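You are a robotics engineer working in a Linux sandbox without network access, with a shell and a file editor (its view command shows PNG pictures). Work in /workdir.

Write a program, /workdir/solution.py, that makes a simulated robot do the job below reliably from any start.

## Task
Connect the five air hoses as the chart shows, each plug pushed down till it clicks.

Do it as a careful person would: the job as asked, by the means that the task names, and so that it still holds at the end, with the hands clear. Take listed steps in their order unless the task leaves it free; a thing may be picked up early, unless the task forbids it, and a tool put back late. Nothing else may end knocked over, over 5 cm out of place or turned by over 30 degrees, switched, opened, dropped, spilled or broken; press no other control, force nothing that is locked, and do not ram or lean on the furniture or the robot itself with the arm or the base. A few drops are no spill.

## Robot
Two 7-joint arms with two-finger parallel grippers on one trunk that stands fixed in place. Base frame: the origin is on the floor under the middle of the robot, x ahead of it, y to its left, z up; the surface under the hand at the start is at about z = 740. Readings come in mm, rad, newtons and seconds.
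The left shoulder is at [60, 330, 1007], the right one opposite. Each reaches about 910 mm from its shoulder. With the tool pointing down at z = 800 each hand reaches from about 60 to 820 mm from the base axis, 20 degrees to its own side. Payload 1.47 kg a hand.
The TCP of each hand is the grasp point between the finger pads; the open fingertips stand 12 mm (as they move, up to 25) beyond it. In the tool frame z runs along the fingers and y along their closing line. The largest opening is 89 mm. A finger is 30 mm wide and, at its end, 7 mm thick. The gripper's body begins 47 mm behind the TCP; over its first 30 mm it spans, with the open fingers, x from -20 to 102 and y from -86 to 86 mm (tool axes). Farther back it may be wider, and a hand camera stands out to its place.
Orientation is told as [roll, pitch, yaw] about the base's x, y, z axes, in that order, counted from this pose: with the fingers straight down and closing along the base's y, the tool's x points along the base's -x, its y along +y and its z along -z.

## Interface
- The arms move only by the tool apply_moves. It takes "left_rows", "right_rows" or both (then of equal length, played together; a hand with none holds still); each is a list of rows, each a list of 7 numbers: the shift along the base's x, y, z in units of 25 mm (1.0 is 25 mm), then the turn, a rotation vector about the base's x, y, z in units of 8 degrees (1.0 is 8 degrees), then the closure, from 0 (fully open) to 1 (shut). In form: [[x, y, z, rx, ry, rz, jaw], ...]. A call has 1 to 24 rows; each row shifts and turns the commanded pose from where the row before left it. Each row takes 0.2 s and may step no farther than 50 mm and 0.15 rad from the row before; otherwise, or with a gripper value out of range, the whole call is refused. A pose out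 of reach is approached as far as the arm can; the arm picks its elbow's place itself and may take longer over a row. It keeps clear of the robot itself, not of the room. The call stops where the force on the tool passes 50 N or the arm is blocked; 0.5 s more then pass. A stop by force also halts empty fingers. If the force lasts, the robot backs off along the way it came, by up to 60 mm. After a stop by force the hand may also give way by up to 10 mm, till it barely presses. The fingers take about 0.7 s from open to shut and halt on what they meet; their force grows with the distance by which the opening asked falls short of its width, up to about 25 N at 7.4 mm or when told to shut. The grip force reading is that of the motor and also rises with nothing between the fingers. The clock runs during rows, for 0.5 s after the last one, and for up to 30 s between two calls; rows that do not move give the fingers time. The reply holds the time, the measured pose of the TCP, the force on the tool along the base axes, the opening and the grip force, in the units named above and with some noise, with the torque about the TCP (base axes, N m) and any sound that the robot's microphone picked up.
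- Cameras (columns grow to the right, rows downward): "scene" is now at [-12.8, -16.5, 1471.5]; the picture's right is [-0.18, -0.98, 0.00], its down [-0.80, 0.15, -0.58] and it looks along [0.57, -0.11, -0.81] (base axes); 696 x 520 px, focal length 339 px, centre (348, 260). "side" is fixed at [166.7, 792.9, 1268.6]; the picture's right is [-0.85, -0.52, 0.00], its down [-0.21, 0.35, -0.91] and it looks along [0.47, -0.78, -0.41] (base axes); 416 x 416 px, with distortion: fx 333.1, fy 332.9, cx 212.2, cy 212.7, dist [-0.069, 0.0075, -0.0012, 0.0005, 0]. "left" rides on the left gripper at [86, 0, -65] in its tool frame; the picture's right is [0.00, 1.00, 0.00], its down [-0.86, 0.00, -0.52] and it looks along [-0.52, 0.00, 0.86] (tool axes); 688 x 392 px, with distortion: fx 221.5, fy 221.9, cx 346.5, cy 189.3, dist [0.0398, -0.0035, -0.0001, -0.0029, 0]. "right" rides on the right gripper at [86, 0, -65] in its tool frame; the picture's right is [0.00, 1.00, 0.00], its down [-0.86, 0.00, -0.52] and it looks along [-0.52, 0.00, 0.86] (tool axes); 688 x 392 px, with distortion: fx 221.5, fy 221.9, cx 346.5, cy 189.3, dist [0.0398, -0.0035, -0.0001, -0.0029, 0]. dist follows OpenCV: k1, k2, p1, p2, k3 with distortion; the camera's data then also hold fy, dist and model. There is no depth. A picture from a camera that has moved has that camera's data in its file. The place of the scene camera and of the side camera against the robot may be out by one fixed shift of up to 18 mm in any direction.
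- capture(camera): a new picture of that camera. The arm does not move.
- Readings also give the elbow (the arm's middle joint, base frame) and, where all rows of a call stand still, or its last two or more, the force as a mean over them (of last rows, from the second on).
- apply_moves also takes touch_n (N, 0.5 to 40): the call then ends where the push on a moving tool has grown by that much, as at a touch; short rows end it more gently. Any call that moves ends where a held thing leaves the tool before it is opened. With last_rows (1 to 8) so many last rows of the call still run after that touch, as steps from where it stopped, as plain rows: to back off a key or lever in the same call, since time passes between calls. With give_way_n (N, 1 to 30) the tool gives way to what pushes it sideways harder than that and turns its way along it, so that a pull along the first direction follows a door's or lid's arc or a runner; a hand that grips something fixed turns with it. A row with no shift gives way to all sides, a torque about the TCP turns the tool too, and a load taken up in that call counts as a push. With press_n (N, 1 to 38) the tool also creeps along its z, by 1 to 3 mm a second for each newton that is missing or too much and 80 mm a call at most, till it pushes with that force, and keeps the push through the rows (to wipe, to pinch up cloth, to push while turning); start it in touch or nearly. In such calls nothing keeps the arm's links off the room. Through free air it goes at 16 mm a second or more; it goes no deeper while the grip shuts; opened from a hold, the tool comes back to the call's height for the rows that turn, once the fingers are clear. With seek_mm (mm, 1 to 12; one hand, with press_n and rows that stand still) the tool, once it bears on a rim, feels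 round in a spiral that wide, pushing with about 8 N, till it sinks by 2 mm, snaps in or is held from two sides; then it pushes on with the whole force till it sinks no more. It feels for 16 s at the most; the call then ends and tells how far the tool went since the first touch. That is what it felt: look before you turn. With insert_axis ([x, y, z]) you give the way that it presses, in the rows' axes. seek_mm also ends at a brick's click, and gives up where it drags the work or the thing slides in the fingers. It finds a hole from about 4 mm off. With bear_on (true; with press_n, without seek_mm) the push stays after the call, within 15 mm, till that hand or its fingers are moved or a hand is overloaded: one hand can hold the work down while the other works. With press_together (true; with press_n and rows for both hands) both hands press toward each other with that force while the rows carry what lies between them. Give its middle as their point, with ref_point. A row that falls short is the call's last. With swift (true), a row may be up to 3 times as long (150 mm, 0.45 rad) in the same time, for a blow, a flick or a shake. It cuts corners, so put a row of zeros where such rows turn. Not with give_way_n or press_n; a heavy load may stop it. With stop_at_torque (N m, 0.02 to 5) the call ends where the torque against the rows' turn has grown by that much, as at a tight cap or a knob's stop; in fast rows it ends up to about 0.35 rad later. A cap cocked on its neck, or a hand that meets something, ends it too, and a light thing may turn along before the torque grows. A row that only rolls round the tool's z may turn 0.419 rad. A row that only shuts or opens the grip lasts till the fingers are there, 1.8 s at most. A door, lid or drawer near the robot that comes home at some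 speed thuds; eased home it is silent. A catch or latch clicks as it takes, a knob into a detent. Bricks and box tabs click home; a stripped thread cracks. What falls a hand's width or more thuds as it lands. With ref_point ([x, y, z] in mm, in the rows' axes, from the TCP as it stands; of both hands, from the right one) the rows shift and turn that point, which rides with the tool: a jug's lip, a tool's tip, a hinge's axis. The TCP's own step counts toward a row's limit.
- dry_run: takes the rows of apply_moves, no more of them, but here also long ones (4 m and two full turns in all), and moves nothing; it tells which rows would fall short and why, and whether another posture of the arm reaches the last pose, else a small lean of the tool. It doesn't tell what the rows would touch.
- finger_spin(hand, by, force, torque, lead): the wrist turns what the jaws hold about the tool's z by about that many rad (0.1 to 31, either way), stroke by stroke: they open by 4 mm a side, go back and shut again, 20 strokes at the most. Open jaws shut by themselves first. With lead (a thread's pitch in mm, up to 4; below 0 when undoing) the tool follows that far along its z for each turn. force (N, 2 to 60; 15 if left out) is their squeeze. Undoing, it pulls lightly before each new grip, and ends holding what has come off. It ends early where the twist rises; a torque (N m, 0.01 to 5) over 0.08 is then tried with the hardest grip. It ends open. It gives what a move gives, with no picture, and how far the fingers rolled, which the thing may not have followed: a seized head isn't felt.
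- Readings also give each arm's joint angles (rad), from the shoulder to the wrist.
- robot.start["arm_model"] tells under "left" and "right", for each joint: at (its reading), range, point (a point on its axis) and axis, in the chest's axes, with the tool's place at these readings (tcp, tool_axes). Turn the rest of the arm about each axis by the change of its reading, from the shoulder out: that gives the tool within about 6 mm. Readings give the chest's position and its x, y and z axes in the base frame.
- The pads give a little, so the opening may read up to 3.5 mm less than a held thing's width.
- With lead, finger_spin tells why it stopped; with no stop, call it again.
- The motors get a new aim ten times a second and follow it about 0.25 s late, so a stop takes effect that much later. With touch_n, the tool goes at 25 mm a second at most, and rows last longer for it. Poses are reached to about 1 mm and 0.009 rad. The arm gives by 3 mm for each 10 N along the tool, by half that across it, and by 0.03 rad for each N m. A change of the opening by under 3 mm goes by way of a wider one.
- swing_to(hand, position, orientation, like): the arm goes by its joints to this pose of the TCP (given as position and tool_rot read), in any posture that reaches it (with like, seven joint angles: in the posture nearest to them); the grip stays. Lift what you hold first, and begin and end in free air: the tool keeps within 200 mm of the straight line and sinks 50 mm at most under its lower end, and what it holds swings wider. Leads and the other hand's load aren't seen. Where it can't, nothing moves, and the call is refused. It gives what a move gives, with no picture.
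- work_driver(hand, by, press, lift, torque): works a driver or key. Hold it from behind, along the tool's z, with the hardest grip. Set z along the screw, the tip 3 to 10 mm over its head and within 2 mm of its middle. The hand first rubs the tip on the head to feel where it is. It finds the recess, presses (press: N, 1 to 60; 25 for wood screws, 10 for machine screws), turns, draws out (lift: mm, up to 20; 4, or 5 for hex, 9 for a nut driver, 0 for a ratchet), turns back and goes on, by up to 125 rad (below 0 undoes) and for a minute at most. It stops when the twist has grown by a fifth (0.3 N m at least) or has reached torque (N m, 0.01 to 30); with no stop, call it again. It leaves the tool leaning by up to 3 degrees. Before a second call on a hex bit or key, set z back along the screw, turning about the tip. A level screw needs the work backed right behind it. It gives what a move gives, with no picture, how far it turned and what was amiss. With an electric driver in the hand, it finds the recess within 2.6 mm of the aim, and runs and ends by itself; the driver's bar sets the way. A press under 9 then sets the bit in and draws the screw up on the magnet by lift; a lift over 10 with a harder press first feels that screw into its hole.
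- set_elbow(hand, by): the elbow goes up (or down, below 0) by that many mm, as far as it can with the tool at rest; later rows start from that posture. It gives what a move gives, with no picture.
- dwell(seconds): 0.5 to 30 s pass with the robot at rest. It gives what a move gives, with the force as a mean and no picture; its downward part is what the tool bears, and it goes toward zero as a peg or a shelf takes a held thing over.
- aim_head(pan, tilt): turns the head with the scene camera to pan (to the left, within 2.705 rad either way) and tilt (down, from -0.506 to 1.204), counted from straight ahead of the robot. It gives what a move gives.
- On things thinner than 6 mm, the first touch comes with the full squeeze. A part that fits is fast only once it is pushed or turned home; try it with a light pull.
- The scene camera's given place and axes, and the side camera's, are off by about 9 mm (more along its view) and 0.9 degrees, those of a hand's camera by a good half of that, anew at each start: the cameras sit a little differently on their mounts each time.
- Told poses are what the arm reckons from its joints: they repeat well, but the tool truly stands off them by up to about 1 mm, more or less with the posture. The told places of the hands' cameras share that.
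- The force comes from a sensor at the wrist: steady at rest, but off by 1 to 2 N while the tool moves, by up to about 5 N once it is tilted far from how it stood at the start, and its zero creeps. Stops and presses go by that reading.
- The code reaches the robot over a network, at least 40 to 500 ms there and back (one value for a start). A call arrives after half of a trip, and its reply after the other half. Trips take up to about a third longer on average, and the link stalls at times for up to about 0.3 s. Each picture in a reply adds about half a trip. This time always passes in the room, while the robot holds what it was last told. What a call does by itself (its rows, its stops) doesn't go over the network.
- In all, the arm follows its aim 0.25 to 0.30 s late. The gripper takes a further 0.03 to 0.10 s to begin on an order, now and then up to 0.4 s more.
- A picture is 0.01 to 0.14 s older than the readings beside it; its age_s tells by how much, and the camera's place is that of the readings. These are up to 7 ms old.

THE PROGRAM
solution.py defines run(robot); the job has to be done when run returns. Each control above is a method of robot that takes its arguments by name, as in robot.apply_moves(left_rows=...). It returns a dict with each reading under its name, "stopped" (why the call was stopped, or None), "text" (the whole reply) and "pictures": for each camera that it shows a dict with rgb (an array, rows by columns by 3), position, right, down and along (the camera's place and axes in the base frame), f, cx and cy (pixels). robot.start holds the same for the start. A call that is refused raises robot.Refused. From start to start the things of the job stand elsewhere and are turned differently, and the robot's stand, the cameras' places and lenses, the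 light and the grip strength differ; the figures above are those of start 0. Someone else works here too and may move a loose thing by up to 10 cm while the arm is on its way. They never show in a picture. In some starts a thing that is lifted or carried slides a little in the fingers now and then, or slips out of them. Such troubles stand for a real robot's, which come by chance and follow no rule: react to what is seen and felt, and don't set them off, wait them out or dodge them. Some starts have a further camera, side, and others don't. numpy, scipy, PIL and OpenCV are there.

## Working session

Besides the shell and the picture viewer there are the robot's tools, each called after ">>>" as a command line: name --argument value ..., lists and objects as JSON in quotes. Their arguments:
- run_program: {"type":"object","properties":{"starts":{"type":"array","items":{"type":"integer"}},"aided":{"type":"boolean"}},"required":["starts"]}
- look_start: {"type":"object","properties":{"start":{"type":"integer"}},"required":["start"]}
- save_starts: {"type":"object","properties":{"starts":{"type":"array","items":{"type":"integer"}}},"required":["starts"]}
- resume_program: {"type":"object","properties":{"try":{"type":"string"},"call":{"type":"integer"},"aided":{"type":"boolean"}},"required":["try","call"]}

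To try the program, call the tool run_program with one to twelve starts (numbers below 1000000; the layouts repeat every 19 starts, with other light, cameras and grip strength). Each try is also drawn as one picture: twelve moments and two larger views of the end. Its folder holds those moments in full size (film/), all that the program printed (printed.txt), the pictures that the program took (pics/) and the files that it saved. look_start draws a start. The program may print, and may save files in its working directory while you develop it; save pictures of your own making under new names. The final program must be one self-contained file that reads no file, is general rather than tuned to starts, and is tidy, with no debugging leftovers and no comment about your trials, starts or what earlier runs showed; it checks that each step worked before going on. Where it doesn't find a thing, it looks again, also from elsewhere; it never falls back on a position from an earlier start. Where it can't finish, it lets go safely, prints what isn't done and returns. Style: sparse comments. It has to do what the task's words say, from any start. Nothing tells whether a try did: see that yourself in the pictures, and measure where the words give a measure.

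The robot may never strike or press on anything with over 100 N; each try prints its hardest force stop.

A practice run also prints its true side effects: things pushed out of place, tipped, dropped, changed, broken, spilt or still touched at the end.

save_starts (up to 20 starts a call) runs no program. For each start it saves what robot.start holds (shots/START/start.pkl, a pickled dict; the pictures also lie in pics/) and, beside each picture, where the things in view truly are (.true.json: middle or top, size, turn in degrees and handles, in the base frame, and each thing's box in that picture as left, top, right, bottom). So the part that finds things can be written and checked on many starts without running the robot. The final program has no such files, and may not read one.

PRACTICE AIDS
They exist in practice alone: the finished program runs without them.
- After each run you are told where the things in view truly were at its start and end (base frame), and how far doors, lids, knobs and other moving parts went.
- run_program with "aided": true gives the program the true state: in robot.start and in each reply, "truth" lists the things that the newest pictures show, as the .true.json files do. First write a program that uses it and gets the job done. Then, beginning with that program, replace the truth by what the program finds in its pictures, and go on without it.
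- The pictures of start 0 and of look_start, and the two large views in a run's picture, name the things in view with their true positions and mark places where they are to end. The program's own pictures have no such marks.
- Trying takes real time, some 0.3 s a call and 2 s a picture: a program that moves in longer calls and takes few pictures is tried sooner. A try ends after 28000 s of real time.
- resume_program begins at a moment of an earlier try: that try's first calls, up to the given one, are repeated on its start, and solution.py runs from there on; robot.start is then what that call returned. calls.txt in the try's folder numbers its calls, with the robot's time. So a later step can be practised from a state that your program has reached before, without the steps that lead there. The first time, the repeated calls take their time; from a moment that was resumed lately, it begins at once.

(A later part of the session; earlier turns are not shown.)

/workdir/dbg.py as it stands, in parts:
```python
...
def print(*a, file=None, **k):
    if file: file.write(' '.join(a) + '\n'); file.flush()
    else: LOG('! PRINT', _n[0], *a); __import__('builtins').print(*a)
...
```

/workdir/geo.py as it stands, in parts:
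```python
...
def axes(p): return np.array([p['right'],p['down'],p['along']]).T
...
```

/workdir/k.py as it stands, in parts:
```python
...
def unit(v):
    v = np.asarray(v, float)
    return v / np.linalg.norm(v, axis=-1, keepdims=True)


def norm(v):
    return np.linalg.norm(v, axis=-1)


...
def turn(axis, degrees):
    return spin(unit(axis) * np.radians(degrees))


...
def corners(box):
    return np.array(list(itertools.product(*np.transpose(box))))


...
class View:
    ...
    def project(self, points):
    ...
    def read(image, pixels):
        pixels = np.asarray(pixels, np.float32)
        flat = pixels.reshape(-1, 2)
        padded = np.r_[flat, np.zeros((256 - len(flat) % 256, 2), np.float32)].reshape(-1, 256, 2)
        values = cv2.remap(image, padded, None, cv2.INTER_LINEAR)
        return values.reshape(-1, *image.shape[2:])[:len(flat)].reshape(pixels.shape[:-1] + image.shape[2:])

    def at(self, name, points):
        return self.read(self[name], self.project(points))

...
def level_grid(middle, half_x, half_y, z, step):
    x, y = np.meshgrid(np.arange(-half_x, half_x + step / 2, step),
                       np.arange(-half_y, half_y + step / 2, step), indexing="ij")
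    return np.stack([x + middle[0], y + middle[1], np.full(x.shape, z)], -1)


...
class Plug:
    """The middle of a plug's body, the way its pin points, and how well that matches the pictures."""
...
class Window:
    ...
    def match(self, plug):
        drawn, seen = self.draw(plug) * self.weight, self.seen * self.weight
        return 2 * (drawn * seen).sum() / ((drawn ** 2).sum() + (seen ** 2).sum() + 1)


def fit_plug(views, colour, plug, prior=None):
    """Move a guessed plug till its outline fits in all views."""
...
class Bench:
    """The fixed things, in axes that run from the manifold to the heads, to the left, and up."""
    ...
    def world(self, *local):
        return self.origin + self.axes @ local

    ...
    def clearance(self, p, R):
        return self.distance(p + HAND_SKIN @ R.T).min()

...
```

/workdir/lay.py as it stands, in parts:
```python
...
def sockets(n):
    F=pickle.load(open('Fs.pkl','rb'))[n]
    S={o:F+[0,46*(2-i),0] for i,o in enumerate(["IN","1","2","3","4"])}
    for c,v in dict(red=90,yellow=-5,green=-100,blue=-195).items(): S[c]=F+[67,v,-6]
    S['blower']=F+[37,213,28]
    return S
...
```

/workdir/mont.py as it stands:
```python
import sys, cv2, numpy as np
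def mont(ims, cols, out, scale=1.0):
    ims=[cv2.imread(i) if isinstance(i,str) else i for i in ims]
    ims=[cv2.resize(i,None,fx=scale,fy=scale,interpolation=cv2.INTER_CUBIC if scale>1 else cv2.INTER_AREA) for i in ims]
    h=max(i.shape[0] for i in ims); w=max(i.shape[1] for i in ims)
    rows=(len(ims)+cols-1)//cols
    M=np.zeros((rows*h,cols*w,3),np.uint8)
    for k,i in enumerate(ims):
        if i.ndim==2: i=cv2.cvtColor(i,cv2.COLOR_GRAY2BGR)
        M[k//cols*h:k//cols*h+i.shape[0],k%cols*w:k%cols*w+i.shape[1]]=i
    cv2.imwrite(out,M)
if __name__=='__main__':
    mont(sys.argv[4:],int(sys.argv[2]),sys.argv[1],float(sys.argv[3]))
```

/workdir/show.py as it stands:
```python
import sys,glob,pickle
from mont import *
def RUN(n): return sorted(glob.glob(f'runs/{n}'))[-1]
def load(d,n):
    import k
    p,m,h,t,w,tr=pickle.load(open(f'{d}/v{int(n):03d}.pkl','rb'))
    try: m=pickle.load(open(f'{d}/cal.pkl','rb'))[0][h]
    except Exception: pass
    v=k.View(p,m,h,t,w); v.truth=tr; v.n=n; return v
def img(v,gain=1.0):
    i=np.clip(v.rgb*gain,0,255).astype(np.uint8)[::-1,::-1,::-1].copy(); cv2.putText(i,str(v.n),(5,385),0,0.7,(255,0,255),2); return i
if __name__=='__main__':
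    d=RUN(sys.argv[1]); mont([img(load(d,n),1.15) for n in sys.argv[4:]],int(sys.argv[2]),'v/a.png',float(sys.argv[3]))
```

View /workdir/v/a.png

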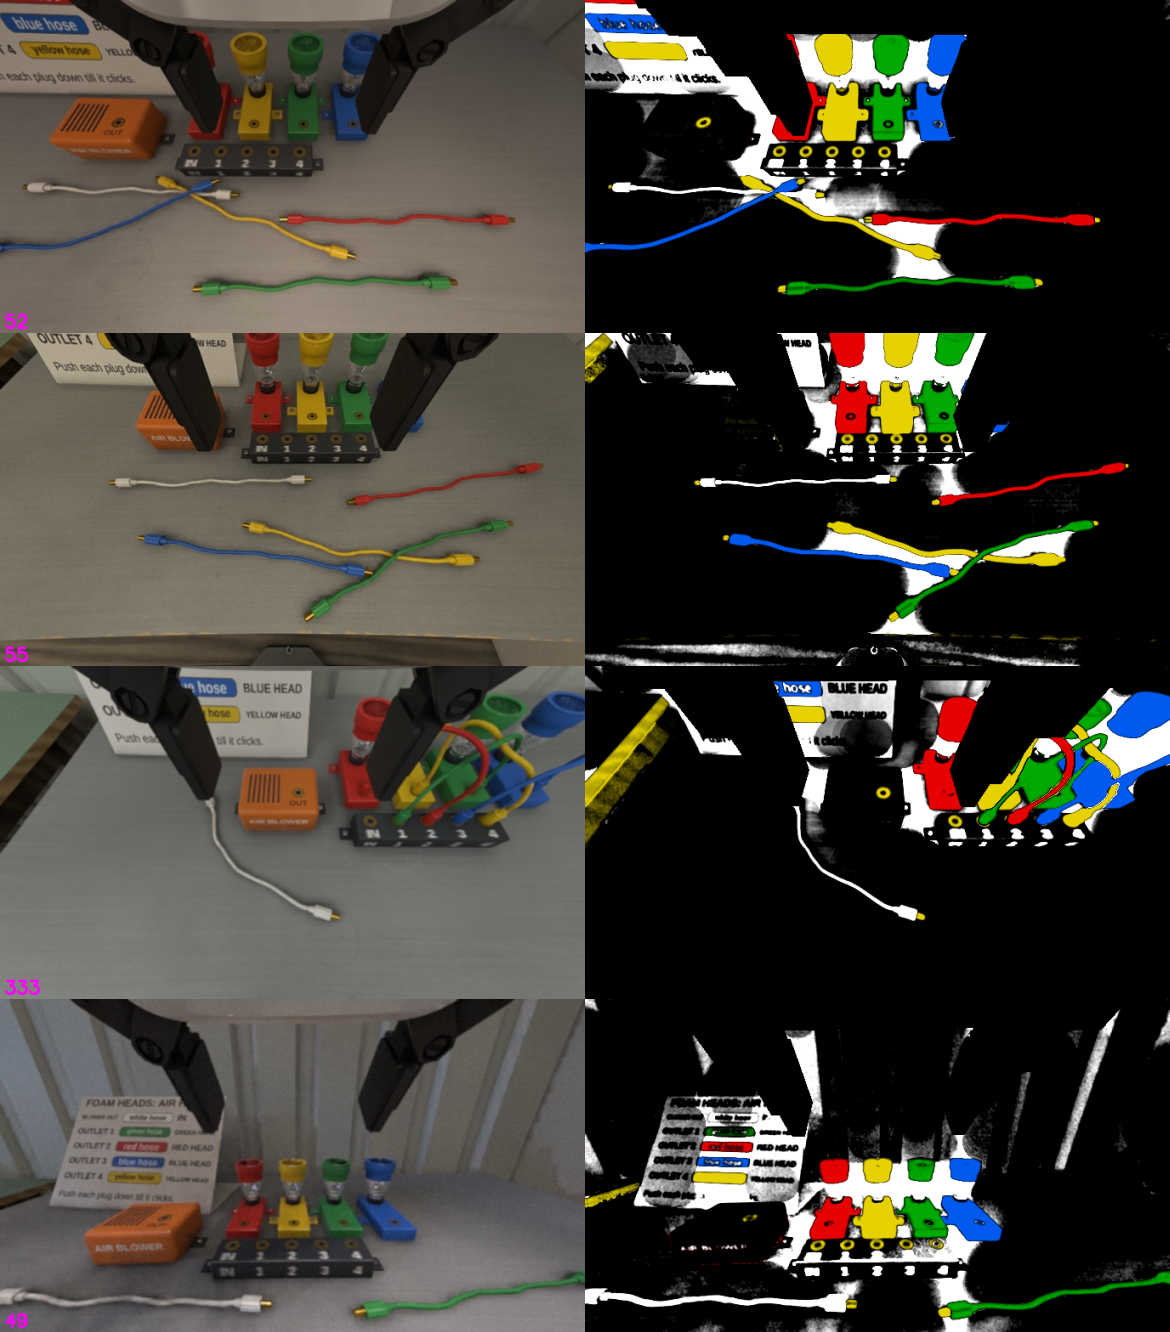

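```bash
cd /workdir && f(){ ./L 7 $1 $2 $3 | grep -v '^>' | cut -c1-200; echo; }; f 0 181 217; f 4 330 345; f 7 60 75
```

```text
< find_ends Plug([509.1,-484.5,748.0] way -90 dip -1 m 0.98) err 1 Plug([510.9,-173.7,748.6] way 96 dip -3 m 0.98) err 1
182 sw r [513.6,-197.6,969.3] F[0.4,0.1,-0.2] w 88.80
PLAN right Grasp (0, 0) Plug([510.9,-173.7,748.6] way 96 dip -3 m 0.98) cost 38.63 38.63 [[457,-99,820,96,57],[553,41,827,160,90],[695,-9,812,160,90]] tail [531.1,-140.6,750.0]
184 ap r [431.7,-233.8,841.5] F[0.6,0.0,0.0] w 59.70
186 ap r [515.3,-208.3,811.7] F[0.7,-0.6,0.3] w 59.70
188 ap r [513.0,-197.0,781.2] F[0.7,-0.1,-0.5] w 26.70 r[512.0,-174.0,748.0]t90 ih[-17.0,0.9,34.9]
189 ap r [513.7,-197.0,767.4] F[0.6,-0.4,-0.1] w 26.70 r[512.0,-174.0,748.0]t90 ih[-5.4,0.4,27.4] 8
190 ap r [513.9,-197.2,766.6] F[0.5,-0.1,0.2] w 15.80 r[512.0,-174.0,748.0]t90 ih[-4.4,0.3,27.2]
< take Plug([511.2,-173.8,747.7] way 95 dip 0 m 0.99) err 1 held [-5.5,-0.0,27.8]
191 ap r [676.3,-2.3,831.9] F[1.1,-0.4,0.1] w 15.80 r[694.0,-8.0,809.0]t1 ih[-4.9,0.8,26.8]
192 ap r [676.2,-2.5,818.0] F[0.5,-0.5,-0.3] w 15.80 r[694.0,-8.0,795.0]t1 ih[-4.6,0.7,26.9]
193 ap r [677.9,-3.9,794.8] F[0.8,0.1,0.6] w 15.80 r[696.0,-11.0,779.0]t4 ih[-5.4,-0.3,22.2] 20 4  it sank and bears again, or is held from two sides
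194 ap r [676.5,-2.7,818.1] F[1.0,-0.3,0.0] w 15.80 r[693.0,-9.0,798.0]t3 ih[-5.5,-0.3,24.0]
195 ap r [679.0,-4.1,795.1] F[1.1,0.0,0.9] w 15.50 r[696.0,-10.0,778.0]t4 ih[-6.4,0.4,21.8] 26 7  it sank and bears again, or is held from two sides
196 ap r [670.8,-0.6,817.0] F[1.1,-0.3,0.0] w 15.50 r[688.0,-7.0,799.0]t2 ih[-7.2,-0.1,22.6]
197 ap r [677.2,-3.9,795.0] F[0.5,-0.5,1.4] w 15.50 r[695.0,-10.0,778.0]t1 ih[-7.3,0.2,22.2] 26 5  it sank and bears again, or is held from two sides
198 ap r [681.9,-4.5,817.7] F[1.0,0.0,-0.5] w 15.50 r[699.0,-11.0,799.0]t2 ih[-6.8,-0.4,23.1]
199 ap r [675.5,-1.3,795.0] F[0.9,-1.0,1.5] w 15.50 r[694.0,-9.0,779.0]t6 ih[-8.3,-0.1,22.2] 26 5  it sank and bears again, or is held from two sides
200 ap r [503.4,-175.8,839.8] F[1.0,-0.3,0.0] w 15.50 r[502.0,-165.0,816.0]t67 ih[-7.5,-0.1,23.0]
201 ap r [513.8,-196.9,787.4] F[0.6,-0.6,0.2] w 15.50 r[512.0,-179.0,768.0]t86 ih[-8.1,-0.4,23.1]
202 ap r [514.1,-196.7,768.5] F[0.2,-0.3,0.2] w 15.50 r[513.0,-179.0,749.0]t86 ih[-8.3,0.4,23.0] 6
! PRINT 202 red hose: the plug did not click
203 ap r [513.8,-196.8,768.6] F[0.3,-0.3,0.2] w 26.70 r[515.0,-177.0,751.0]t70 ih[-5.7,2.9,23.5]
204 ap r [513.3,-197.1,970.2] F[0.4,0.0,0.2] w 26.70
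206 ap r [507.2,-233.2,969.5] F[0.8,-0.3,0.2] w 88.80
209 ap r [506.5,-393.3,969.7] F[0.6,-0.3,0.0] w 88.80
< find_ends Plug([551.8,-209.3,749.3] way 14 dip 2 m 0.98) err 2
211 sw r [480.7,-226.7,970.4] F[1.0,-0.4,-0.3] w 88.80
PLAN right Grasp (0, 0) Plug([551.8,-209.3,749.3] way 14 dip 2 m 0.98) cost 22.90 22.90 [[551,-109,820,87,53],[553,-9,827,160,90],[695,-9,812,160,90]] tail [507.6,-104.4,750.0]
213 ap r [525.9,-303.5,842.3] F[0.8,-0.4,-0.3] w 59.70
215 ap r [522.1,-247.5,823.7] F[0.8,-0.4,0.1] w 59.70
217 ap r [523.2,-241.3,816.5] F[1.0,-0.5,-0.2] w 26.70
! PRINT 217 red hose: the hand did not get to the plug

330 ap l [546.7,245.3,856.2] F[-0.4,-0.3,-0.2] w 59.50
332 ap l [560.5,155.3,825.8] F[-0.2,-0.3,-0.3] w 59.50
334 ap l [558.1,150.3,794.0] F[-0.6,-0.3,-0.1] w 26.80 w[553.0,142.0,756.0]t54 ih[-6.4,6.0,35.9]
335 ap l [559.1,150.6,781.2] F[-0.2,-0.5,0.0] w 26.80 w[553.0,142.0,755.0]t56 ih[-2.2,2.0,25.6] 8
336 ap l [559.2,150.6,781.4] F[0.1,-0.3,0.1] w 16.00 w[554.0,140.0,756.0]t55 ih[-2.6,-0.3,25.5]
< take Plug([551.6,140.2,756.2] way -153 dip 37 m 0.98) err 2 held [-0.3,0.0,25.6]
337 ap l [612.6,189.3,839.1] F[0.0,-0.5,-0.1] w 16.00 w[629.0,190.0,816.0]t3 ih[-2.8,0.6,25.8]
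338 ap l [612.8,190.8,824.6] F[0.0,-0.2,-0.1] w 16.00 w[629.0,191.0,801.0]t3 ih[-2.4,0.1,26.1]
339 ap l [614.0,191.0,805.4] F[0.0,-0.3,-0.1] w 16.00 w[631.0,192.0,786.0]t7 ih[-2.6,0.7,23.3] 20 4  it sank and bears again, or is held from two sides
340 ap l [613.6,190.4,824.8] F[0.3,-0.4,0.0] w 16.00 w[629.0,191.0,804.0]t7 ih[-3.1,0.6,23.3]
341 ap l [614.3,190.9,800.9] F[0.0,-0.3,-0.1] w 15.60 w[631.0,192.0,786.0]t8 ih[-4.1,0.7,19.7] 26 7  it sank and bears again, or is held from two sides
342 ap l [607.9,190.2,824.9] F[0.4,-0.1,-0.1] w 15.60 w[622.0,190.0,808.0]t11 ih[-4.3,-0.1,19.3]
343 ap l [609.7,196.6,809.4] F[-0.7,-0.7,7.5] w 15.60 w[623.0,197.0,793.0]t27 ih[-3.8,0.4,18.5] 26 5
344 ap l [617.8,192.0,820.0] F[0.5,0.0,-0.1] w 15.60 w[631.0,192.0,804.0]t27 ih[-4.2,-0.0,18.1]
345 ap l [624.7,192.0,802.1] F[1.2,-0.6,1.1] w 15.60 w[639.0,192.0,789.0]t32 ih[-5.6,0.1,16.5] 26 5  it sank and bears again, or is held from two sides

60 ap l [575.1,135.3,810.8] F[-0.5,0.1,1.4] w 59.90
62 ap l [585.9,146.3,781.5] F[-0.9,-0.2,0.7] w 26.60 y[603.0,159.0,749.0]t90 ih[-16.3,-0.5,33.5]
63 ap l [586.5,145.4,767.4] F[-0.5,0.0,1.0] w 26.60 y[603.0,159.0,749.0]t90 ih[-4.7,-1.6,25.5] 8
64 ap l [586.3,145.4,767.5] F[-0.5,-0.2,1.4] w 16.30 y[605.0,159.0,749.0]t90 ih[-3.8,-0.4,27.0]
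< take Plug([603.2,160.9,751.9] way 51 dip 2 m 0.99) err 4 held [-1.4,-0.0,25.2]
65 ap l [594.1,22.2,847.6] F[0.8,0.0,-1.4] w 16.30 y[604.0,13.0,821.0]t12 ih[-3.4,-2.0,27.2]
66 ap l [730.9,-49.5,830.4] F[0.2,-0.6,-1.4] w 16.30 y[747.0,-57.0,806.0]t6 ih[-3.3,-1.6,27.6]
67 ap l [731.1,-49.3,817.0] F[0.7,-1.1,-1.3] w 16.30 y[747.0,-57.0,793.0]t6 ih[-3.4,-1.9,27.2]
68 ap l [734.7,-47.0,810.5] F[-2.8,-3.2,6.8] w 15.50 y[752.0,-55.0,789.0]t2 ih[-5.6,-1.2,25.9] 20 4
69 ap l [733.1,-43.9,810.5] F[1.6,-1.1,1.4] w 15.50 y[750.0,-51.0,789.0]t0 ih[-5.4,-1.4,25.5]
70 ap l [738.4,-39.0,808.2] F[-1.4,3.0,6.8] w 15.50 y[755.0,-46.0,788.0]t1 ih[-5.8,-1.4,24.2] 26 7
71 ap l [723.5,-49.4,810.1] F[0.1,-0.7,-1.5] w 15.50 y[740.0,-56.0,790.0]t1 ih[-5.9,-0.4,24.0]
72 ap l [716.7,-59.3,807.5] F[3.2,-0.9,6.5] w 15.90 y[733.0,-66.0,788.0]t2 ih[-5.4,-0.4,23.5] 26 5
73 ap l [732.5,-49.6,808.2] F[-2.2,-0.6,0.1] w 15.50 y[749.0,-56.0,788.0]t5 ih[-6.1,-0.3,24.0]
74 ap l [729.2,-48.7,795.5] F[1.5,-1.3,-0.9] w 15.50 y[746.0,-56.0,778.0]t3 ih[-7.1,-1.1,22.2] 26 5  it sank and bears again, or is held from two sides
75 ap l [601.8,84.3,843.0] F[-0.4,0.7,0.9] w 15.50 y[602.0,84.0,817.0]t47 ih[-8.4,0.0,22.6]
```

```bash
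cd /workdir && cat > presses.py <<'P'
import re,sys,glob,numpy as np
from lay import sockets
from ast import literal_eval as E
N=0;ok=0;good=[]
for d in sorted(glob.glob(f'runs/{int(sys.argv[1]):03d}_*')):
    n=int(d.split('start')[1]); S=np.array(list(sockets(n%19).values()))
    Ls=open(d+'/log.txt').read().split('\n')
    for i,l in enumerate(Ls):
        if l.startswith('< take'): held=E(l.split('held ')[1])
        if l.startswith('> press'):
            def P(l):
                m=re.search(r' (\w)(\[[^\]]*\])t(\d+) ih(\[[^\]]*\])',l)
                if not m: return None
                p=np.array(E(m[2])); s=S[np.argmin(np.linalg.norm(S-p,axis=1))]
                return m[1],(p-s-[0,0,9]).astype(int).tolist(),int(m[3]),(np.array(E(m[4]))-held).round(1).tolist()
            N+=1
            if 'snap' in Ls[i+2]: ok+=1; good.append((P(Ls[i+1]),P(Ls[i+2])))
            else:
                j=i+1
                while Ls[j].startswith(' '): j+=1
                print(n,l.split()[2],P(Ls[i+1]),P(Ls[i+2]),''.join('S' if 'snap' in x else 'k' if 'sank' in x else '.' for x in Ls[i+2:j:2]))
print(ok,N)
G=[g for g in good if g[0] and g[1]]
print('tilt',np.percentile([g[0][2] for g in G],[50,90,100]),'ih err',np.percentile(np.abs([g[0][3] for g in G]),[50,90,100],axis=0).round(1).tolist(),'slide',np.percentile([g[0][3][2]-g[1][3][2] for g in G],[10,50,90,100]).round(1))
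P
python3 presses.py 7 | sed 's/, /,/g'
```

```text
0 191 ('r',[-1,2,19],1,[0.9,0.7,-0.9]) ('r',[1,-1,3],4,[0.1,-0.3,-5.6]) kkkk
1 278 ('r',[1,-1,17],5,[-0.2,-0.6,1.9]) ('r',[2,0,5],7,[0.0,-0.5,0.3]) kS.
10 116 ('y',[1,0,18],6,[-1.2,0.3,1.5]) ('y',[2,0,3],5,[-0.2,0.1,0.4]) kk..
10 232 ('y',[-1,0,20],15,[-1.4,0.3,-2.1]) ('y',[1,0,8],45,[-1.8,0.3,-7.5]) ....
10 276 ('y',[-2,-1,22],16,[-0.9,-0.4,-4.6]) ('y',[-3,5,11],27,[0.2,-0.9,-5.5]) ....
10 328 ('g',[-1,1,13],12,[2.9,1.1,3.6]) ('g',[-1,-5,8],43,[0.2,-0.2,3.4]) .k..
10 361 ('g',[0,-2,16],8,[0.8,-1.6,1.8]) ('g',[2,1,4],7,[1.7,0.2,-2.0]) kk.k
10 470 ('g',[-4,-1,15],3,[3.5,-0.2,0.2]) ('g',[3,0,5],9,[3.3,-0.2,-3.6]) kS.
11 107 ('y',[-1,0,15],5,[3.3,0.8,3.8]) ('y',[3,0,5],7,[2.9,0.8,2.3]) kS.
11 231 ('r',[2,0,18],7,[-0.7,0.5,2.5]) ('r',[3,0,5],8,[-0.6,1.0,-0.8]) kS.
11 270 ('w',[3,-3,19],15,[-1.3,-1.0,1.1]) ('w',[3,0,5],7,[-1.6,0.8,-3.0]) kk.k
11 300 ('w',[3,0,19],4,[-1.4,0.7,1.2]) ('w',[4,-1,5],11,[-1.3,1.7,-2.9]) kk.k
11 384 ('w',[2,0,20],5,[-1.1,0.4,0.5]) ('w',[3,0,5],9,[-0.9,0.9,-0.8]) kS.
2 212 ('y',[3,2,18],13,[-0.5,0.8,2.6]) ('y',[8,0,6],25,[0.6,0.5,-1.4]) k...
2 243 ('g',[0,1,19],0,[1.0,0.2,0.5]) ('g',[3,1,4],8,[1.9,-0.3,-0.8]) kk.k
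2 287 ('g',[1,-1,18],8,[0.4,-1.4,1.4]) ('g',[2,1,4],7,[1.2,0.3,-1.9]) kk..
2 316 ('g',[1,3,18],15,[-0.5,2.3,1.1]) ('g',[2,3,11],7,[-0.5,-1.1,-2.5]) ..k.
2 407 ('b',[0,2,17],2,[0.5,0.8,0.6]) ('b',[3,0,5],8,[1.0,0.6,-1.7]) kkk.
2 500 ('r',[2,0,19],7,[-0.4,0.1,1.6]) ('r',[4,0,6],10,[-1.2,0.3,-1.6]) kkS.
4 337 ('w',[1,-1,19],3,[-2.1,0.1,0.5]) ('w',[3,0,4],7,[-2.3,0.7,-2.3]) kk.k
5 89 ('y',[2,-2,19],5,[-3.2,-0.4,1.3]) ('y',[4,-2,5],11,[-1.7,-0.8,0.1]) kk.k
6 326 ('w',[2,0,18],4,[-0.7,0.3,1.9]) ('w',[1,0,2],4,[0.3,-0.1,0.9]) kkS.
7 66 ('y',[2,-2,17],6,[-2.0,-1.9,2.0]) ('y',[7,0,13],2,[-4.2,-1.2,0.7]) ...k
7 118 ('y',[2,0,17],7,[-1.1,-0.4,1.2]) ('y',[3,0,5],10,[-0.5,-0.3,-0.6]) kk.k
7 272 ('r',[2,0,18],7,[-2.0,-0.4,1.7]) ('r',[3,0,5],8,[-1.7,-0.5,0.7]) kk.S.
7 340 ('w',[2,1,19],4,[-1.9,-0.5,1.1]) ('w',[3,0,4],8,[-1.0,-0.3,0.1]) kS.
9 209 ('g',[1,1,18],5,[-1.8,1.0,0.9]) ('g',[2,0,4],5,[-2.3,1.5,0.3]) kk.k
9 405 ('w',[0,5,18],16,[0.0,3.7,-0.2]) ('w',[2,7,3],63,[1.0,0.7,-8.3]) k...
9 452 ('w',[0,4,16],9,[1.1,3.3,1.5]) ('w',[3,0,4],8,[1.1,1.6,-0.4]) kS.
96 125
tilt [ 2.   6.5 15. ] ih err [[0.7,0.5,0.6],[1.8,1.2,1.6],[3.2,3.1,3.7]] slide [0.4 1.2 2.3 5. ]
```

```bash
cd /workdir && f(){ grep -B16 "PRINT $2 " runs/007_start$1/log.txt | grep PLAN | tail -1 | sed -E 's/ \[\[.*//'; ./L 7 $1 $(($2-$3)) $2 | grep -v '^>' | cut -c1-150; }; f 1 201 1; f 1 218 0;  f 1 305 0; f 2 106 1; f 5 117 1; f 5 156 0; f 6 67 0; f 11 251 0; f 11 328 0; f 3 114 0; f 3 340 0; ./L 7 1 285 290 | grep -v '^>'; python3 - <<'P'
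from show import *
ims=[]
for s,n in ((1,198),(1,290),(2,103),(5,114),(6,65),(11,249),(11,326),(3,114),(3,340)):
    v=load(RUN(f'007_start{s}'),n); v.n=f'{s}/{n}'; ims.append(img(v,1.2))
mont(ims,3,'v/a.png',0.75)
P
```

```text
PLAN right Grasp (-50, 8) Plug([521.3,38.9,756.3] way 120 dip 35 m 0.95) cost 65.13 65.13
200 ap r [519.3,18.4,780.1] F[0.3,-0.2,1.2] w 26.40 b[525.0,46.0,750.0]t97 ih[-5.4,3.1,38.4] 8
201 ap r [519.2,18.3,780.2] F[0.4,-0.4,0.3] w 0.00
! PRINT 201 blue hose: the fingers did not close on the plug alone
PLAN right Pinch (-70, 0) Plug([535.3,50.0,752.0] way 97 dip 23 m 0.95) cost 246.25 246.25
218 ap r [541.8,-14.2,801.9] F[0.7,-0.5,4.1] w 0.00
! PRINT 218 blue hose: the fingers did not close on the plug alone
PLAN left Grasp (0, -8) Plug([504.1,410.6,747.9] way 103 dip 0 m 0.96) cost 59.98 59.98
305 ap l [509.4,386.7,782.3] F[-0.3,0.0,1.1] w 26.40 w[506.0,409.0,748.0]t90 ih[-19.8,-2.5,34.2] 8  TOUCH
! PRINT 305 white hose: the fingers met something beside the plug
PLAN right Grasp (-50, 8) Plug([630.4,-74.8,753.7] way 162 dip 28 m 0.94) cost 55.70 71.30
105 ap r [639.5,-97.8,784.6] F[1.0,0.1,0.4] w 26.90 y[629.0,-76.0,753.0]t65 ih[-7.2,-2.4,36.8] 8
106 ap r [639.7,-97.6,785.3] F[1.0,0.4,0.5] w 0.00 y[628.0,-73.0,752.0]t67 ih[-7.6,-1.3,40.1]
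! PRINT 106 yellow hose: the fingers did not close on the plug alone
PLAN left Grasp (0, -8) Plug([493.8,395.5,751.9] way 89 dip -16 m 0.95) cost 211.19 211.19
116 ap l [486.4,370.3,776.6] F[-0.6,-0.9,0.4] w 26.70 y[493.0,396.0,750.0]t98 ih[-6.7,1.5,34.7] 8
117 ap l [486.4,370.1,777.1] F[-0.5,-1.7,1.4] w 0.00 y[492.0,397.0,750.0]t101 ih[-6.1,0.2,35.8]
! PRINT 117 yellow hose: the fingers did not close on the plug alone
PLAN right Grasp (0, 8) Plug([345.1,-237.7,756.9] way -173 dip -13 m 0.97) cost 164.37 164.37
156 ap r [370.8,-233.1,782.6] F[-0.5,-0.3,0.4] w 0.00 y[345.0,-240.0,754.0]t102 ih[-6.9,0.7,36.3]
! PRINT 156 yellow hose: the fingers did not close on the plug alone
PLAN right Pinch (12, 205) Plug([466.0,31.7,751.0] way 93 dip -12 m 0.98) cost 393.28 393.28
67 ap r [464.5,41.8,770.3] F[-0.3,-0.2,1.5] w 27.30 y[468.0,32.0,748.0]t90 ih[8.6,0.8,19.8] 8  TOUCH
! PRINT 67 yellow hose: the fingers met something beside the plug
PLAN left Grasp (0, -8) Plug([515.6,433.5,760.9] way 91 dip -1 m 0.92) cost 46.28 46.28
251 ap l [515.3,421.4,771.4] F[-0.5,0.1,-0.6] w 26.20 w[516.0,446.0,748.0]t90 ih[-7.0,-2.4,30.9] 8  TOUCH
! PRINT 251 white hose: the fingers met something beside the plug
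PLAN left Grasp (0, -16) Plug([643.8,482.3,749.0] way 24 dip 4 m 0.96) cost 123.47 123.47
328 ap l [622.0,477.6,778.2] F[-0.5,1.1,0.0] w 26.20 w[642.0,483.0,748.0]t90 ih[-14.7,-3.3,31.5] 8  TOUCH
! PRINT 328 white hose: the fingers met something beside the plug
PLAN right Grasp (0, 0) Plug([467.6,302.3,768.9] way 23 dip -7 m 0.97) cost 153.22 156.22
! PRINT 114 yellow hose: the plug is no longer where it was seen
PLAN left Pinch (12, 155) Plug([578.4,2.5,762.4] way -155 dip 57 m 0.92) cost 82.32 82.32
! PRINT 340 white hose: the plug is no longer where it was seen
286 ap l [503.6,-118.9,970.0] F[0.3,0.0,0.1] w 88.30
289 ap l [502.2,42.2,970.2] F[0.4,0.3,0.1] w 88.30
< find_ends Plug([533.6,102.2,750.1] way -93 dip 1 m 0.94) err 2
NOPLAN 9999.00 120
NOPLAN 9999.00 inf
! PRINT 290 white hose: no hand can get at the plug
```

View /workdir/v/a.png

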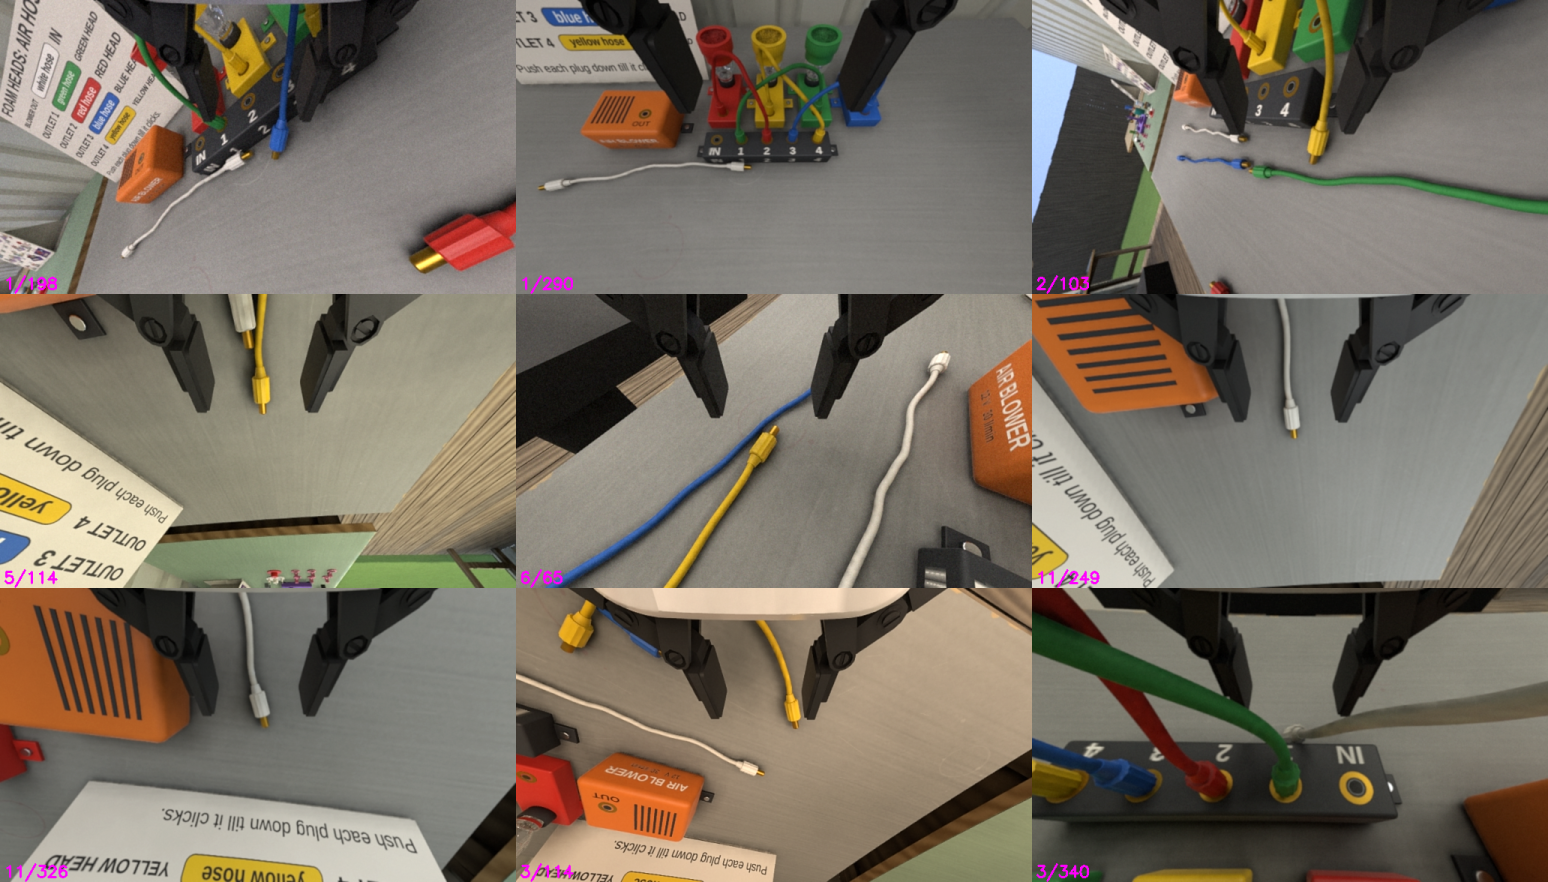

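```bash
cd /workdir && cat > takes.py <<'P'
import re,sys,glob,pickle,numpy as np,k
from show import *
from ast import literal_eval as E
def takes(run,only=None):
  for d in sorted(glob.glob(f'runs/{int(run):03d}_*')):
    n=int(d.split('start')[1]); Ls=open(d+'/log.txt').read().split('\n')
    for i,l in enumerate(Ls):
        m=re.match(r'PLAN (\w+) (\w+) (\(.*?\)) Plug\((\[.*?\]) way (\S+) dip (\S+)',l)
        if not m: continue
        ax=k.turn(k.Z,float(m[5]))@k.turn(k.Y,float(m[6]))@k.X
        pl=k.Plug(np.array(E(m[4]))-3*ax,ax)
        rest=Ls[i+1:i+14]; t=[x for x in rest if x.startswith('> take')]
        if not t: continue
        col=re.search(r'take \d+ (\w+)',t[0])[1]
        if only and col not in only: continue
        ns=[int(x.split()[0]) for x in rest if 'LOOK' in x][:2]
        res=next((x for x in rest if x.startswith(('< take','! PRINT'))),'')
        yield d,n,col,m[2],E(m[3]),pl,ns,'ok' if res[:1]=='<' else res.split('hose: ')[-1][4:20]
if __name__=='__main__':
    errs={}
    for d,n,col,kind,style,pl,ns,res in takes(sys.argv[1],sys.argv[2:]):
        vs=[load(d,x) for x in ns]; f=k.fit_plug(vs,col,pl)
        T=[t for t in vs[1].truth if t[0]==col[0]]
        t=min(T,key=lambda t:k.norm(t[1]-f.middle)) if T else (0,[0,0,0],0)
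        e=f.middle+3*f.axis-t[1]; dip=np.degrees(np.arcsin(-f.axis[2]))
        b=k.Bench(pickle.load(open(d+'/cal.pkl','rb'))[1]); g=getattr(k,kind)(f,*style); c=b.clearance(*g.pick)
        errs.setdefault(col,[]).append((k.norm(e),f.match))
        if res!='ok' or k.norm(e)>3.5 or c<9: print(n,ns[1],col[0],kind[0],style,'err',e.round().astype(int),f'dip {dip:.0f}/{90-t[2]} m {f.match:.2f} clr {c:.0f}',res)
    for c,e in errs.items(): print(c,np.percentile(np.array(e)[:,0],[50,90,100]).round(1),np.percentile(np.array(e)[:,1],[0,10,50]).round(2))
P
python3 takes.py 7
```

```text
0 216 r G (0, 0) err [-2  0  2] dip 2/0 m 0.99 clr 34 hand did not get
1 198 b G (-50, 8) err [-1 -2  3] dip 35/35 m 0.96 clr 4 fingers did not 
1 215 b P (-70, 0) err [0 0 2] dip 25/23 m 0.97 clr 3 fingers did not 
1 232 b G (-25, 0) err [ 0 -1  0] dip 24/22 m 0.99 clr 1 ok
1 274 r G (0, 0) err [0 0 2] dip 42/40 m 0.99 clr 5 ok
1 303 w G (0, -8) err [-1  2  1] dip -4/0 m 0.98 clr 1 fingers met some
1 340 w G (0, 8) err [-1  1  1] dip 41/38 m 0.97 clr 5 ok
10 63 y P (-70, 25) err [-2 -1  0] dip -0/0 m 0.97 clr 132 fingers met some
10 79 y P (-70, 0) err [-1 -1  0] dip 0/0 m 0.98 clr 130 fingers met some
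10 95 y P (-70, 205) err [-2  6  3] dip -11/0 m 0.98 clr 129 fingers met some
10 160 y P (-70, 0) err [-2 -1 -1] dip 5/4 m 0.98 clr 13 fingers did not 
10 196 y G (0, -8) err [-1  1  0] dip 9/6 m 0.99 clr 17 fingers met some
10 212 y G (0, 0) err [-1  0  1] dip 6/4 m 0.99 clr 8 fingers met some
10 228 y G (0, 8) err [-2  0  0] dip 7/4 m 0.99 clr 7 ok
10 256 y G (0, -16) err [0 1 1] dip -9/-5 m 0.99 clr -8 fingers met some
10 272 y G (0, 0) err [-1  1  0] dip 3/0 m 0.99 clr 8 ok
10 388 g G (0, 16) err [ 0  2 -1] dip -9/-2 m 0.97 clr 8 ok
10 449 g G (0, -16) err [0 0 2] dip -16/-8 m 0.96 clr 24 fingers met some
10 509 b G (-50, 0) err [-1  0  1] dip 38/37 m 0.97 clr 3 fingers did not 
10 526 b P (-70, 0) err [0 0 1] dip 35/34 m 0.95 clr 16 fingers did not 
10 543 b G (-25, 0) err [ 0  1 -1] dip 21/23 m 0.99 clr 5 ok
10 607 r P (-20, 25) err [ 0  1 -1] dip 15/18 m 0.99 clr 0 hand did not get
10 622 r P (-70, 0) err [ 0  0 -1] dip 16/18 m 0.99 clr 1 fingers met some
11 84 y P (12, 0) err [14 -1 12] dip -26/39 m 0.81 clr 41 ok
11 146 g G (-25, -16) err [ 2 -1  2] dip 75/74 m 0.99 clr -1 ok
11 249 w G (0, -8) err [ 1 -1  1] dip 1/0 m 0.97 clr 5 fingers met some
11 326 w G (0, -16) err [ 1 -2  1] dip 2/0 m 0.98 clr 6 fingers met some
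11 342 w G (0, -16) err [ 2 -1  0] dip 0/0 m 0.98 clr 7 fingers met some
2 103 y G (-50, 8) err [-1 -7 11] dip 32/25 m 0.97 clr 7 fingers did not 
2 120 y G (25, 0) err [ 38 -19  60] dip -26/25 m 0.95 clr 34 fingers met some
2 136 y P (-70, 180) err [-8  3 17] dip -54/25 m 0.94 clr 42 fingers did not 
2 153 y P (-70, 25) err [ 9 -2  5] dip -20/25 m 0.87 clr 47 fingers did not 
2 170 y P (-70, 0) err [0 1 0] dip 25/25 m 0.98 clr 7 ok
2 191 y G (0, 0) err [1 0 1] dip 19/17 m 0.99 clr 28 fingers did not 
2 268 g P (-4, 0) err [  94 -110  125] dip 53/0 m 0.36 clr 99 plug is no longe
2 520 w G (0, -8) err [1 0 0] dip -2/0 m 0.95 clr 5 ok
2 541 w P (12, 0) err [1 0 0] dip 52/52 m 0.95 clr 2 ok
3 114 y G (0, 0) err [ -4 -35   9] dip -69/0 m 0.00 clr 41 plug is no longe
3 340 w P (12, 155) err [-3 -3 -3] dip 53/58 m 0.47 clr 1 plug is no longe
3 354 w P (12, -25) err [-1  1  0] dip 60/58 m 0.95 clr 0 ok
4 230 b G (-25, 8) err [-1 -3  2] dip 57/57 m 0.98 clr 0 ok
4 273 r G (0, 0) err [-1 -1  0] dip 43/42 m 0.99 clr 5 ok
4 293 w P (-20, 0) err [-1 -1  1] dip 3/0 m 0.94 clr 2 ok
5 84 y G (0, 0) err [-3  1  2] dip 4/0 m 0.98 clr 39 ok
5 114 y G (0, -8) err [-4 -3 11] dip 7/-8 m 0.99 clr 40 fingers did not 
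5 153 y G (0, 8) err [ 2  1 12] dip 6/-12 m 0.99 clr 91 fingers did not 
5 170 y G (0, 0) err [157 269  -5] dip 3/-12 m 0.72 clr -1 plug is no longe
5 350 w P (-4, 0) err [-1  1  0] dip 2/0 m 0.90 clr 8 ok
5 371 w G (0, 0) err [-4  1  0] dip -1/0 m 0.95 clr 7 ok
6 65 y P (12, 205) err [-1  1  1] dip -3/0 m 0.98 clr 81 fingers met some
6 263 w P (-4, 0) err [-2  1  1] dip 3/0 m 0.92 clr 8 ok
6 282 w G (0, -8) err [0 1 0] dip -3/0 m 0.96 clr 8 ok
6 303 w P (-4, 0) err [-1  1  1] dip 18/18 m 0.96 clr 4 ok
7 61 y G (0, -16) err [0 2 3] dip 2/0 m 0.99 clr 54 ok
7 296 w P (-45, 0) err [0 2 1] dip 2/0 m 0.95 clr 2 ok
7 336 w G (25, -8) err [-1  1  0] dip 61/59 m 0.96 clr 3 ok
9 61 y P (-70, 0) err [0 1 0] dip 4/4 m 0.97 clr 10 fingers met some
9 79 y P (-70, 25) err [ 0 -1  0] dip -0/0 m 0.98 clr 59 fingers met some
9 97 y P (-70, 205) err [-1 -2  2] dip -6/3 m 0.97 clr 14 fingers met some
9 115 y P (-70, 205) err [0 6 3] dip -13/0 m 0.98 clr 54 fingers met some
9 133 y P (-70, 25) err [0 1 0] dip 0/0 m 0.98 clr 58 fingers met some
9 149 y P (-70, 25) err [0 1 1] dip 5/2 m 0.98 clr 17 fingers met some
9 165 y P (12, -25) err [0 0 1] dip 8/2 m 0.96 clr 2 ok
9 340 r G (0, 0) err [0 1 1] dip 65/63 m 0.98 clr 1 ok
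9 360 w P (-4, 0) err [-1  2  1] dip 2/0 m 0.90 clr 7 ok
9 380 w G (0, 0) err [-1  1  0] dip -1/0 m 0.96 clr 6 ok
9 401 w G (25, 16) err [0 0 1] dip 20/17 m 0.97 clr 0 ok
9 429 w P (-4, 25) err [0 1 1] dip 15/10 m 0.89 clr 2 ok
9 448 w G (0, 8) err [-3  0 -1] dip 9/11 m 0.95 clr 7 ok
yellow [  1.6  12.3 311.5] [0.   0.95 0.98]
green [  1.5   2.2 191.3] [0.36 0.94 0.97]
blue [1.4 2.5 3.7] [0.95 0.97 0.99]
red [1.2 2.  3.1] [0.96 0.98 0.99]
white [1.9 2.8 5.4] [0.47 0.91 0.97]
```

```bash
cd /workdir && cat > t7.py <<'P'
import k,itertools
from show import *
ims=[]
def draw(v,boxes,tf,im,col):
    for b in boxes:
        C=k.corners(b)
        for i,j in itertools.combinations(range(8),2):
            if (C[i]!=C[j]).sum()==1:
                px=v.project(tf(np.linspace(C[i],C[j],6)))
                cv2.polylines(im,[np.rint(([687,391]-px)*16).astype(np.int32)],False,col,1,cv2.LINE_AA,4)
for s,n in ((11,326),(11,324),(5,112),(5,114),(2,101),(2,118)):
    d=RUN(f'007_start{s}'); v=load(d,n); v.n=f'{s}/{n}'; im=img(v,1.2)
    b=k.Bench(pickle.load(open(d+'/cal.pkl','rb'))[1])
    if s==11: draw(v,b.boxes[2:3],lambda P:b.origin+P@b.axes.T,im,(255,255,0))
    else:
        im[v['clear'][::-1,::-1]==0]//=2
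        for t in v.truth: cv2.circle(im,tuple(np.rint([687,391]-v.project(t[1])).astype(int)),3,(255,0,255),-1)
    ims.append(im)
mont(ims,2,'v/a.png',0.9)
P
python3 t7.py; ./L 7 11 323 329 f | grep -v '^[>!]' | cut -c1-170
```

```text
  323 ap l 688.70 [610.2,388.2,843.1] [-0.0,0.93,-3.01] [0.39,0.31,-0.47,2.21,3.05,0.27,-2.9] [0.5,-0.2,0.0] w 59.70
  325 ap l 691.00 [612.6,475.0,812.4] [-0.0,0.93,-3.01] [0.32,0.45,-0.57,2.19,2.66,0.43,-2.54] [0.4,-0.2,-0.4] w 59.70
  327 ap l 693.40 [622.2,476.7,781.1] [0.01,0.96,-3.02] [0.31,0.56,-0.57,2.17,2.71,0.56,-2.57] [0.5,-0.6,0.0] w 26.20 w[642.0,483.0,748.0]t90 ih[-17.2,-4.1,33.1]
  328 ap l 695.00 [622.0,477.6,778.2] [0.01,0.96,-3.02] [0.3,0.57,-0.57,2.17,2.71,0.57,-2.56] [-0.5,1.1,0.0] w 26.20 w[642.0,483.0,748.0]t90 ih[-14.7,-3.3,31.5] 8  TOUCH
  329 ap l 696.10 [622.0,477.6,778.3] [0.01,0.96,-3.02] [0.3,0.57,-0.57,2.17,2.71,0.57,-2.56] [-0.1,2.3,0.2] w 25.80 w[642.0,483.0,748.0]t90 ih[-14.9,-3.3,31.6]
```

View /workdir/v/a.png

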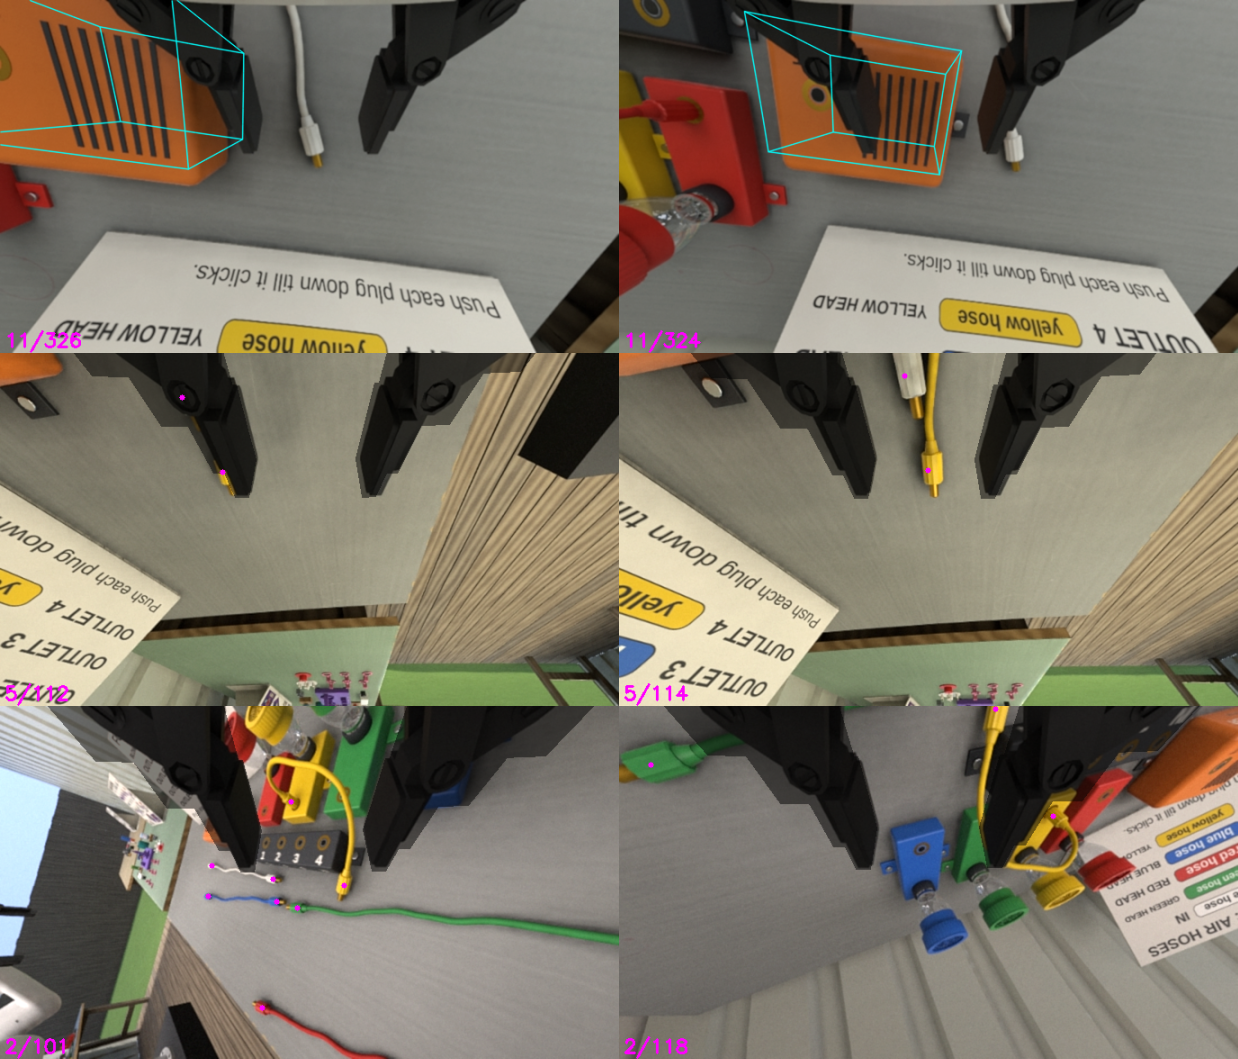

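```bash
cd /workdir && cat > t8.py <<'P'
import k,itertools
from show import *
d=RUN('007_start3'); b=k.Bench(pickle.load(open(d+'/cal.pkl','rb'))[1])
ns=[int(f[-7:-4]) for f in sorted(glob.glob(d+'/v*.pkl'))][:16]
vs=[load(d,n) for n in ns]
ims=[]
for name,(u0,v0),z in (('blower',(40,240),61),('man',(0,60),33),('head',(90,-160),27)):
    g=k.level_grid(b.world(u0,v0,0),90,120,740+z,0.5)
    c=b.world(u0,v0,z)
    best=sorted(vs,key=lambda v:-v.at('clear',g[::8,::8]).mean()*2-k.unit(v.eye-c)[2])[:2]
    for v in best:
        im=np.clip(v.read(v.rgb,v.project(g))*1.1,0,255).astype(np.uint8)[::-1,::-1,::-1].copy()
        for lo,hi in b.boxes:
            f=lambda p:(int((v0+120-p[1])*2),int((u0+90-p[0])*2))
            cv2.rectangle(im,f(lo),f(hi),(255,255,0),1)
        ims.append(im)
mont(ims[::2]+ims[1::2],3,'v/a.png',0.9)
P
python3 t8.py; for s in 0 1 2 3 4 5 6 7 9 10 11; do awk -v s=$s '/^> find_ends/{h=$3" "$4$5} /^< find_ends/{ if ($0 ~ /err ([5-9]|[0-9][0-9]+)/) print s,h,$0}' runs/007_start$s/log.txt | sed 's/< find_ends//; s/Plug//g' | cut -c1-190; done
```

```text
0 260 white['blower','IN']  ([548.7,-36.1,752.1] way -88 dip 10 m 0.94) err 5
2 108 yellow['4']  ([682.2,-86.4,780.2] way -12 dip -30 m 0.90) err 63
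2 124 yellow['4']  ([636.4,-75.5,757.5] way -15 dip -21 m 0.91) err 11
2 141 yellow['4']  ([635.8,-75.3,756.3] way -16 dip -23 m 0.91) err 9
2 256 green['green','1']  ([635.8,-304.3,748.9] way -85 dip -4 m 0.95) err 2 ([662.8,-115.2,857.3] way 157 dip 26 m 0.91) err 181
3 102 yellow['yellow','4']  ([467.6,302.3,768.9] way 23 dip -7 m 0.97) err 36 ([667.7,167.0,796.0] way 33 dip 39 m 0.92) err 184
4 218 blue['3']  ([573.1,40.3,766.4] way 151 dip 57 m 0.95) err 8
5 119 yellow['yellow','4']  ([444.8,92.2,749.4] way -96 dip -6 m 0.96) err 3 ([495.9,395.4,754.2] way 84 dip -16 m 0.96) err 5
5 158 yellow['yellow','4']  ([453.9,-268.5,748.9] way -51 dip 4 m 0.89) err 113 ([502.1,4.2,758.8] way 78 dip 49 m 0.86) err 23
7 170 green['1']  ([600.4,-79.8,765.4] way 97 dip 54 m 0.94) err 5
9 172 green['green','1']  ([485.0,-177.8,747.9] way -86 dip 2 m 0.95) err 2 ([471.7,132.0,755.1] way 98 dip -37 m 0.80) err 7
9 328 red['2']  ([651.9,331.5,765.2] way 167 dip 62 m 0.97) err 5
11 72 yellow['4']  ([470.8,183.0,762.1] way 3 dip -37 m 0.93) err 9
11 134 green['1']  ([530.3,89.8,768.8] way 151 dip 67 m 0.94) err 7
11 237 white['blower','IN']  ([521.0,134.1,748.8] way -88 dip -2 m 0.97) err 2 ([515.6,433.5,760.9] way 91 dip -1 m 0.92) err 18
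11 283 white['blower','IN']  ([634.6,473.2,749.0] way 14 dip 6 m 0.93) err 2 ([557.6,189.5,767.2] way -38 dip 66 m 0.89) err 51
```

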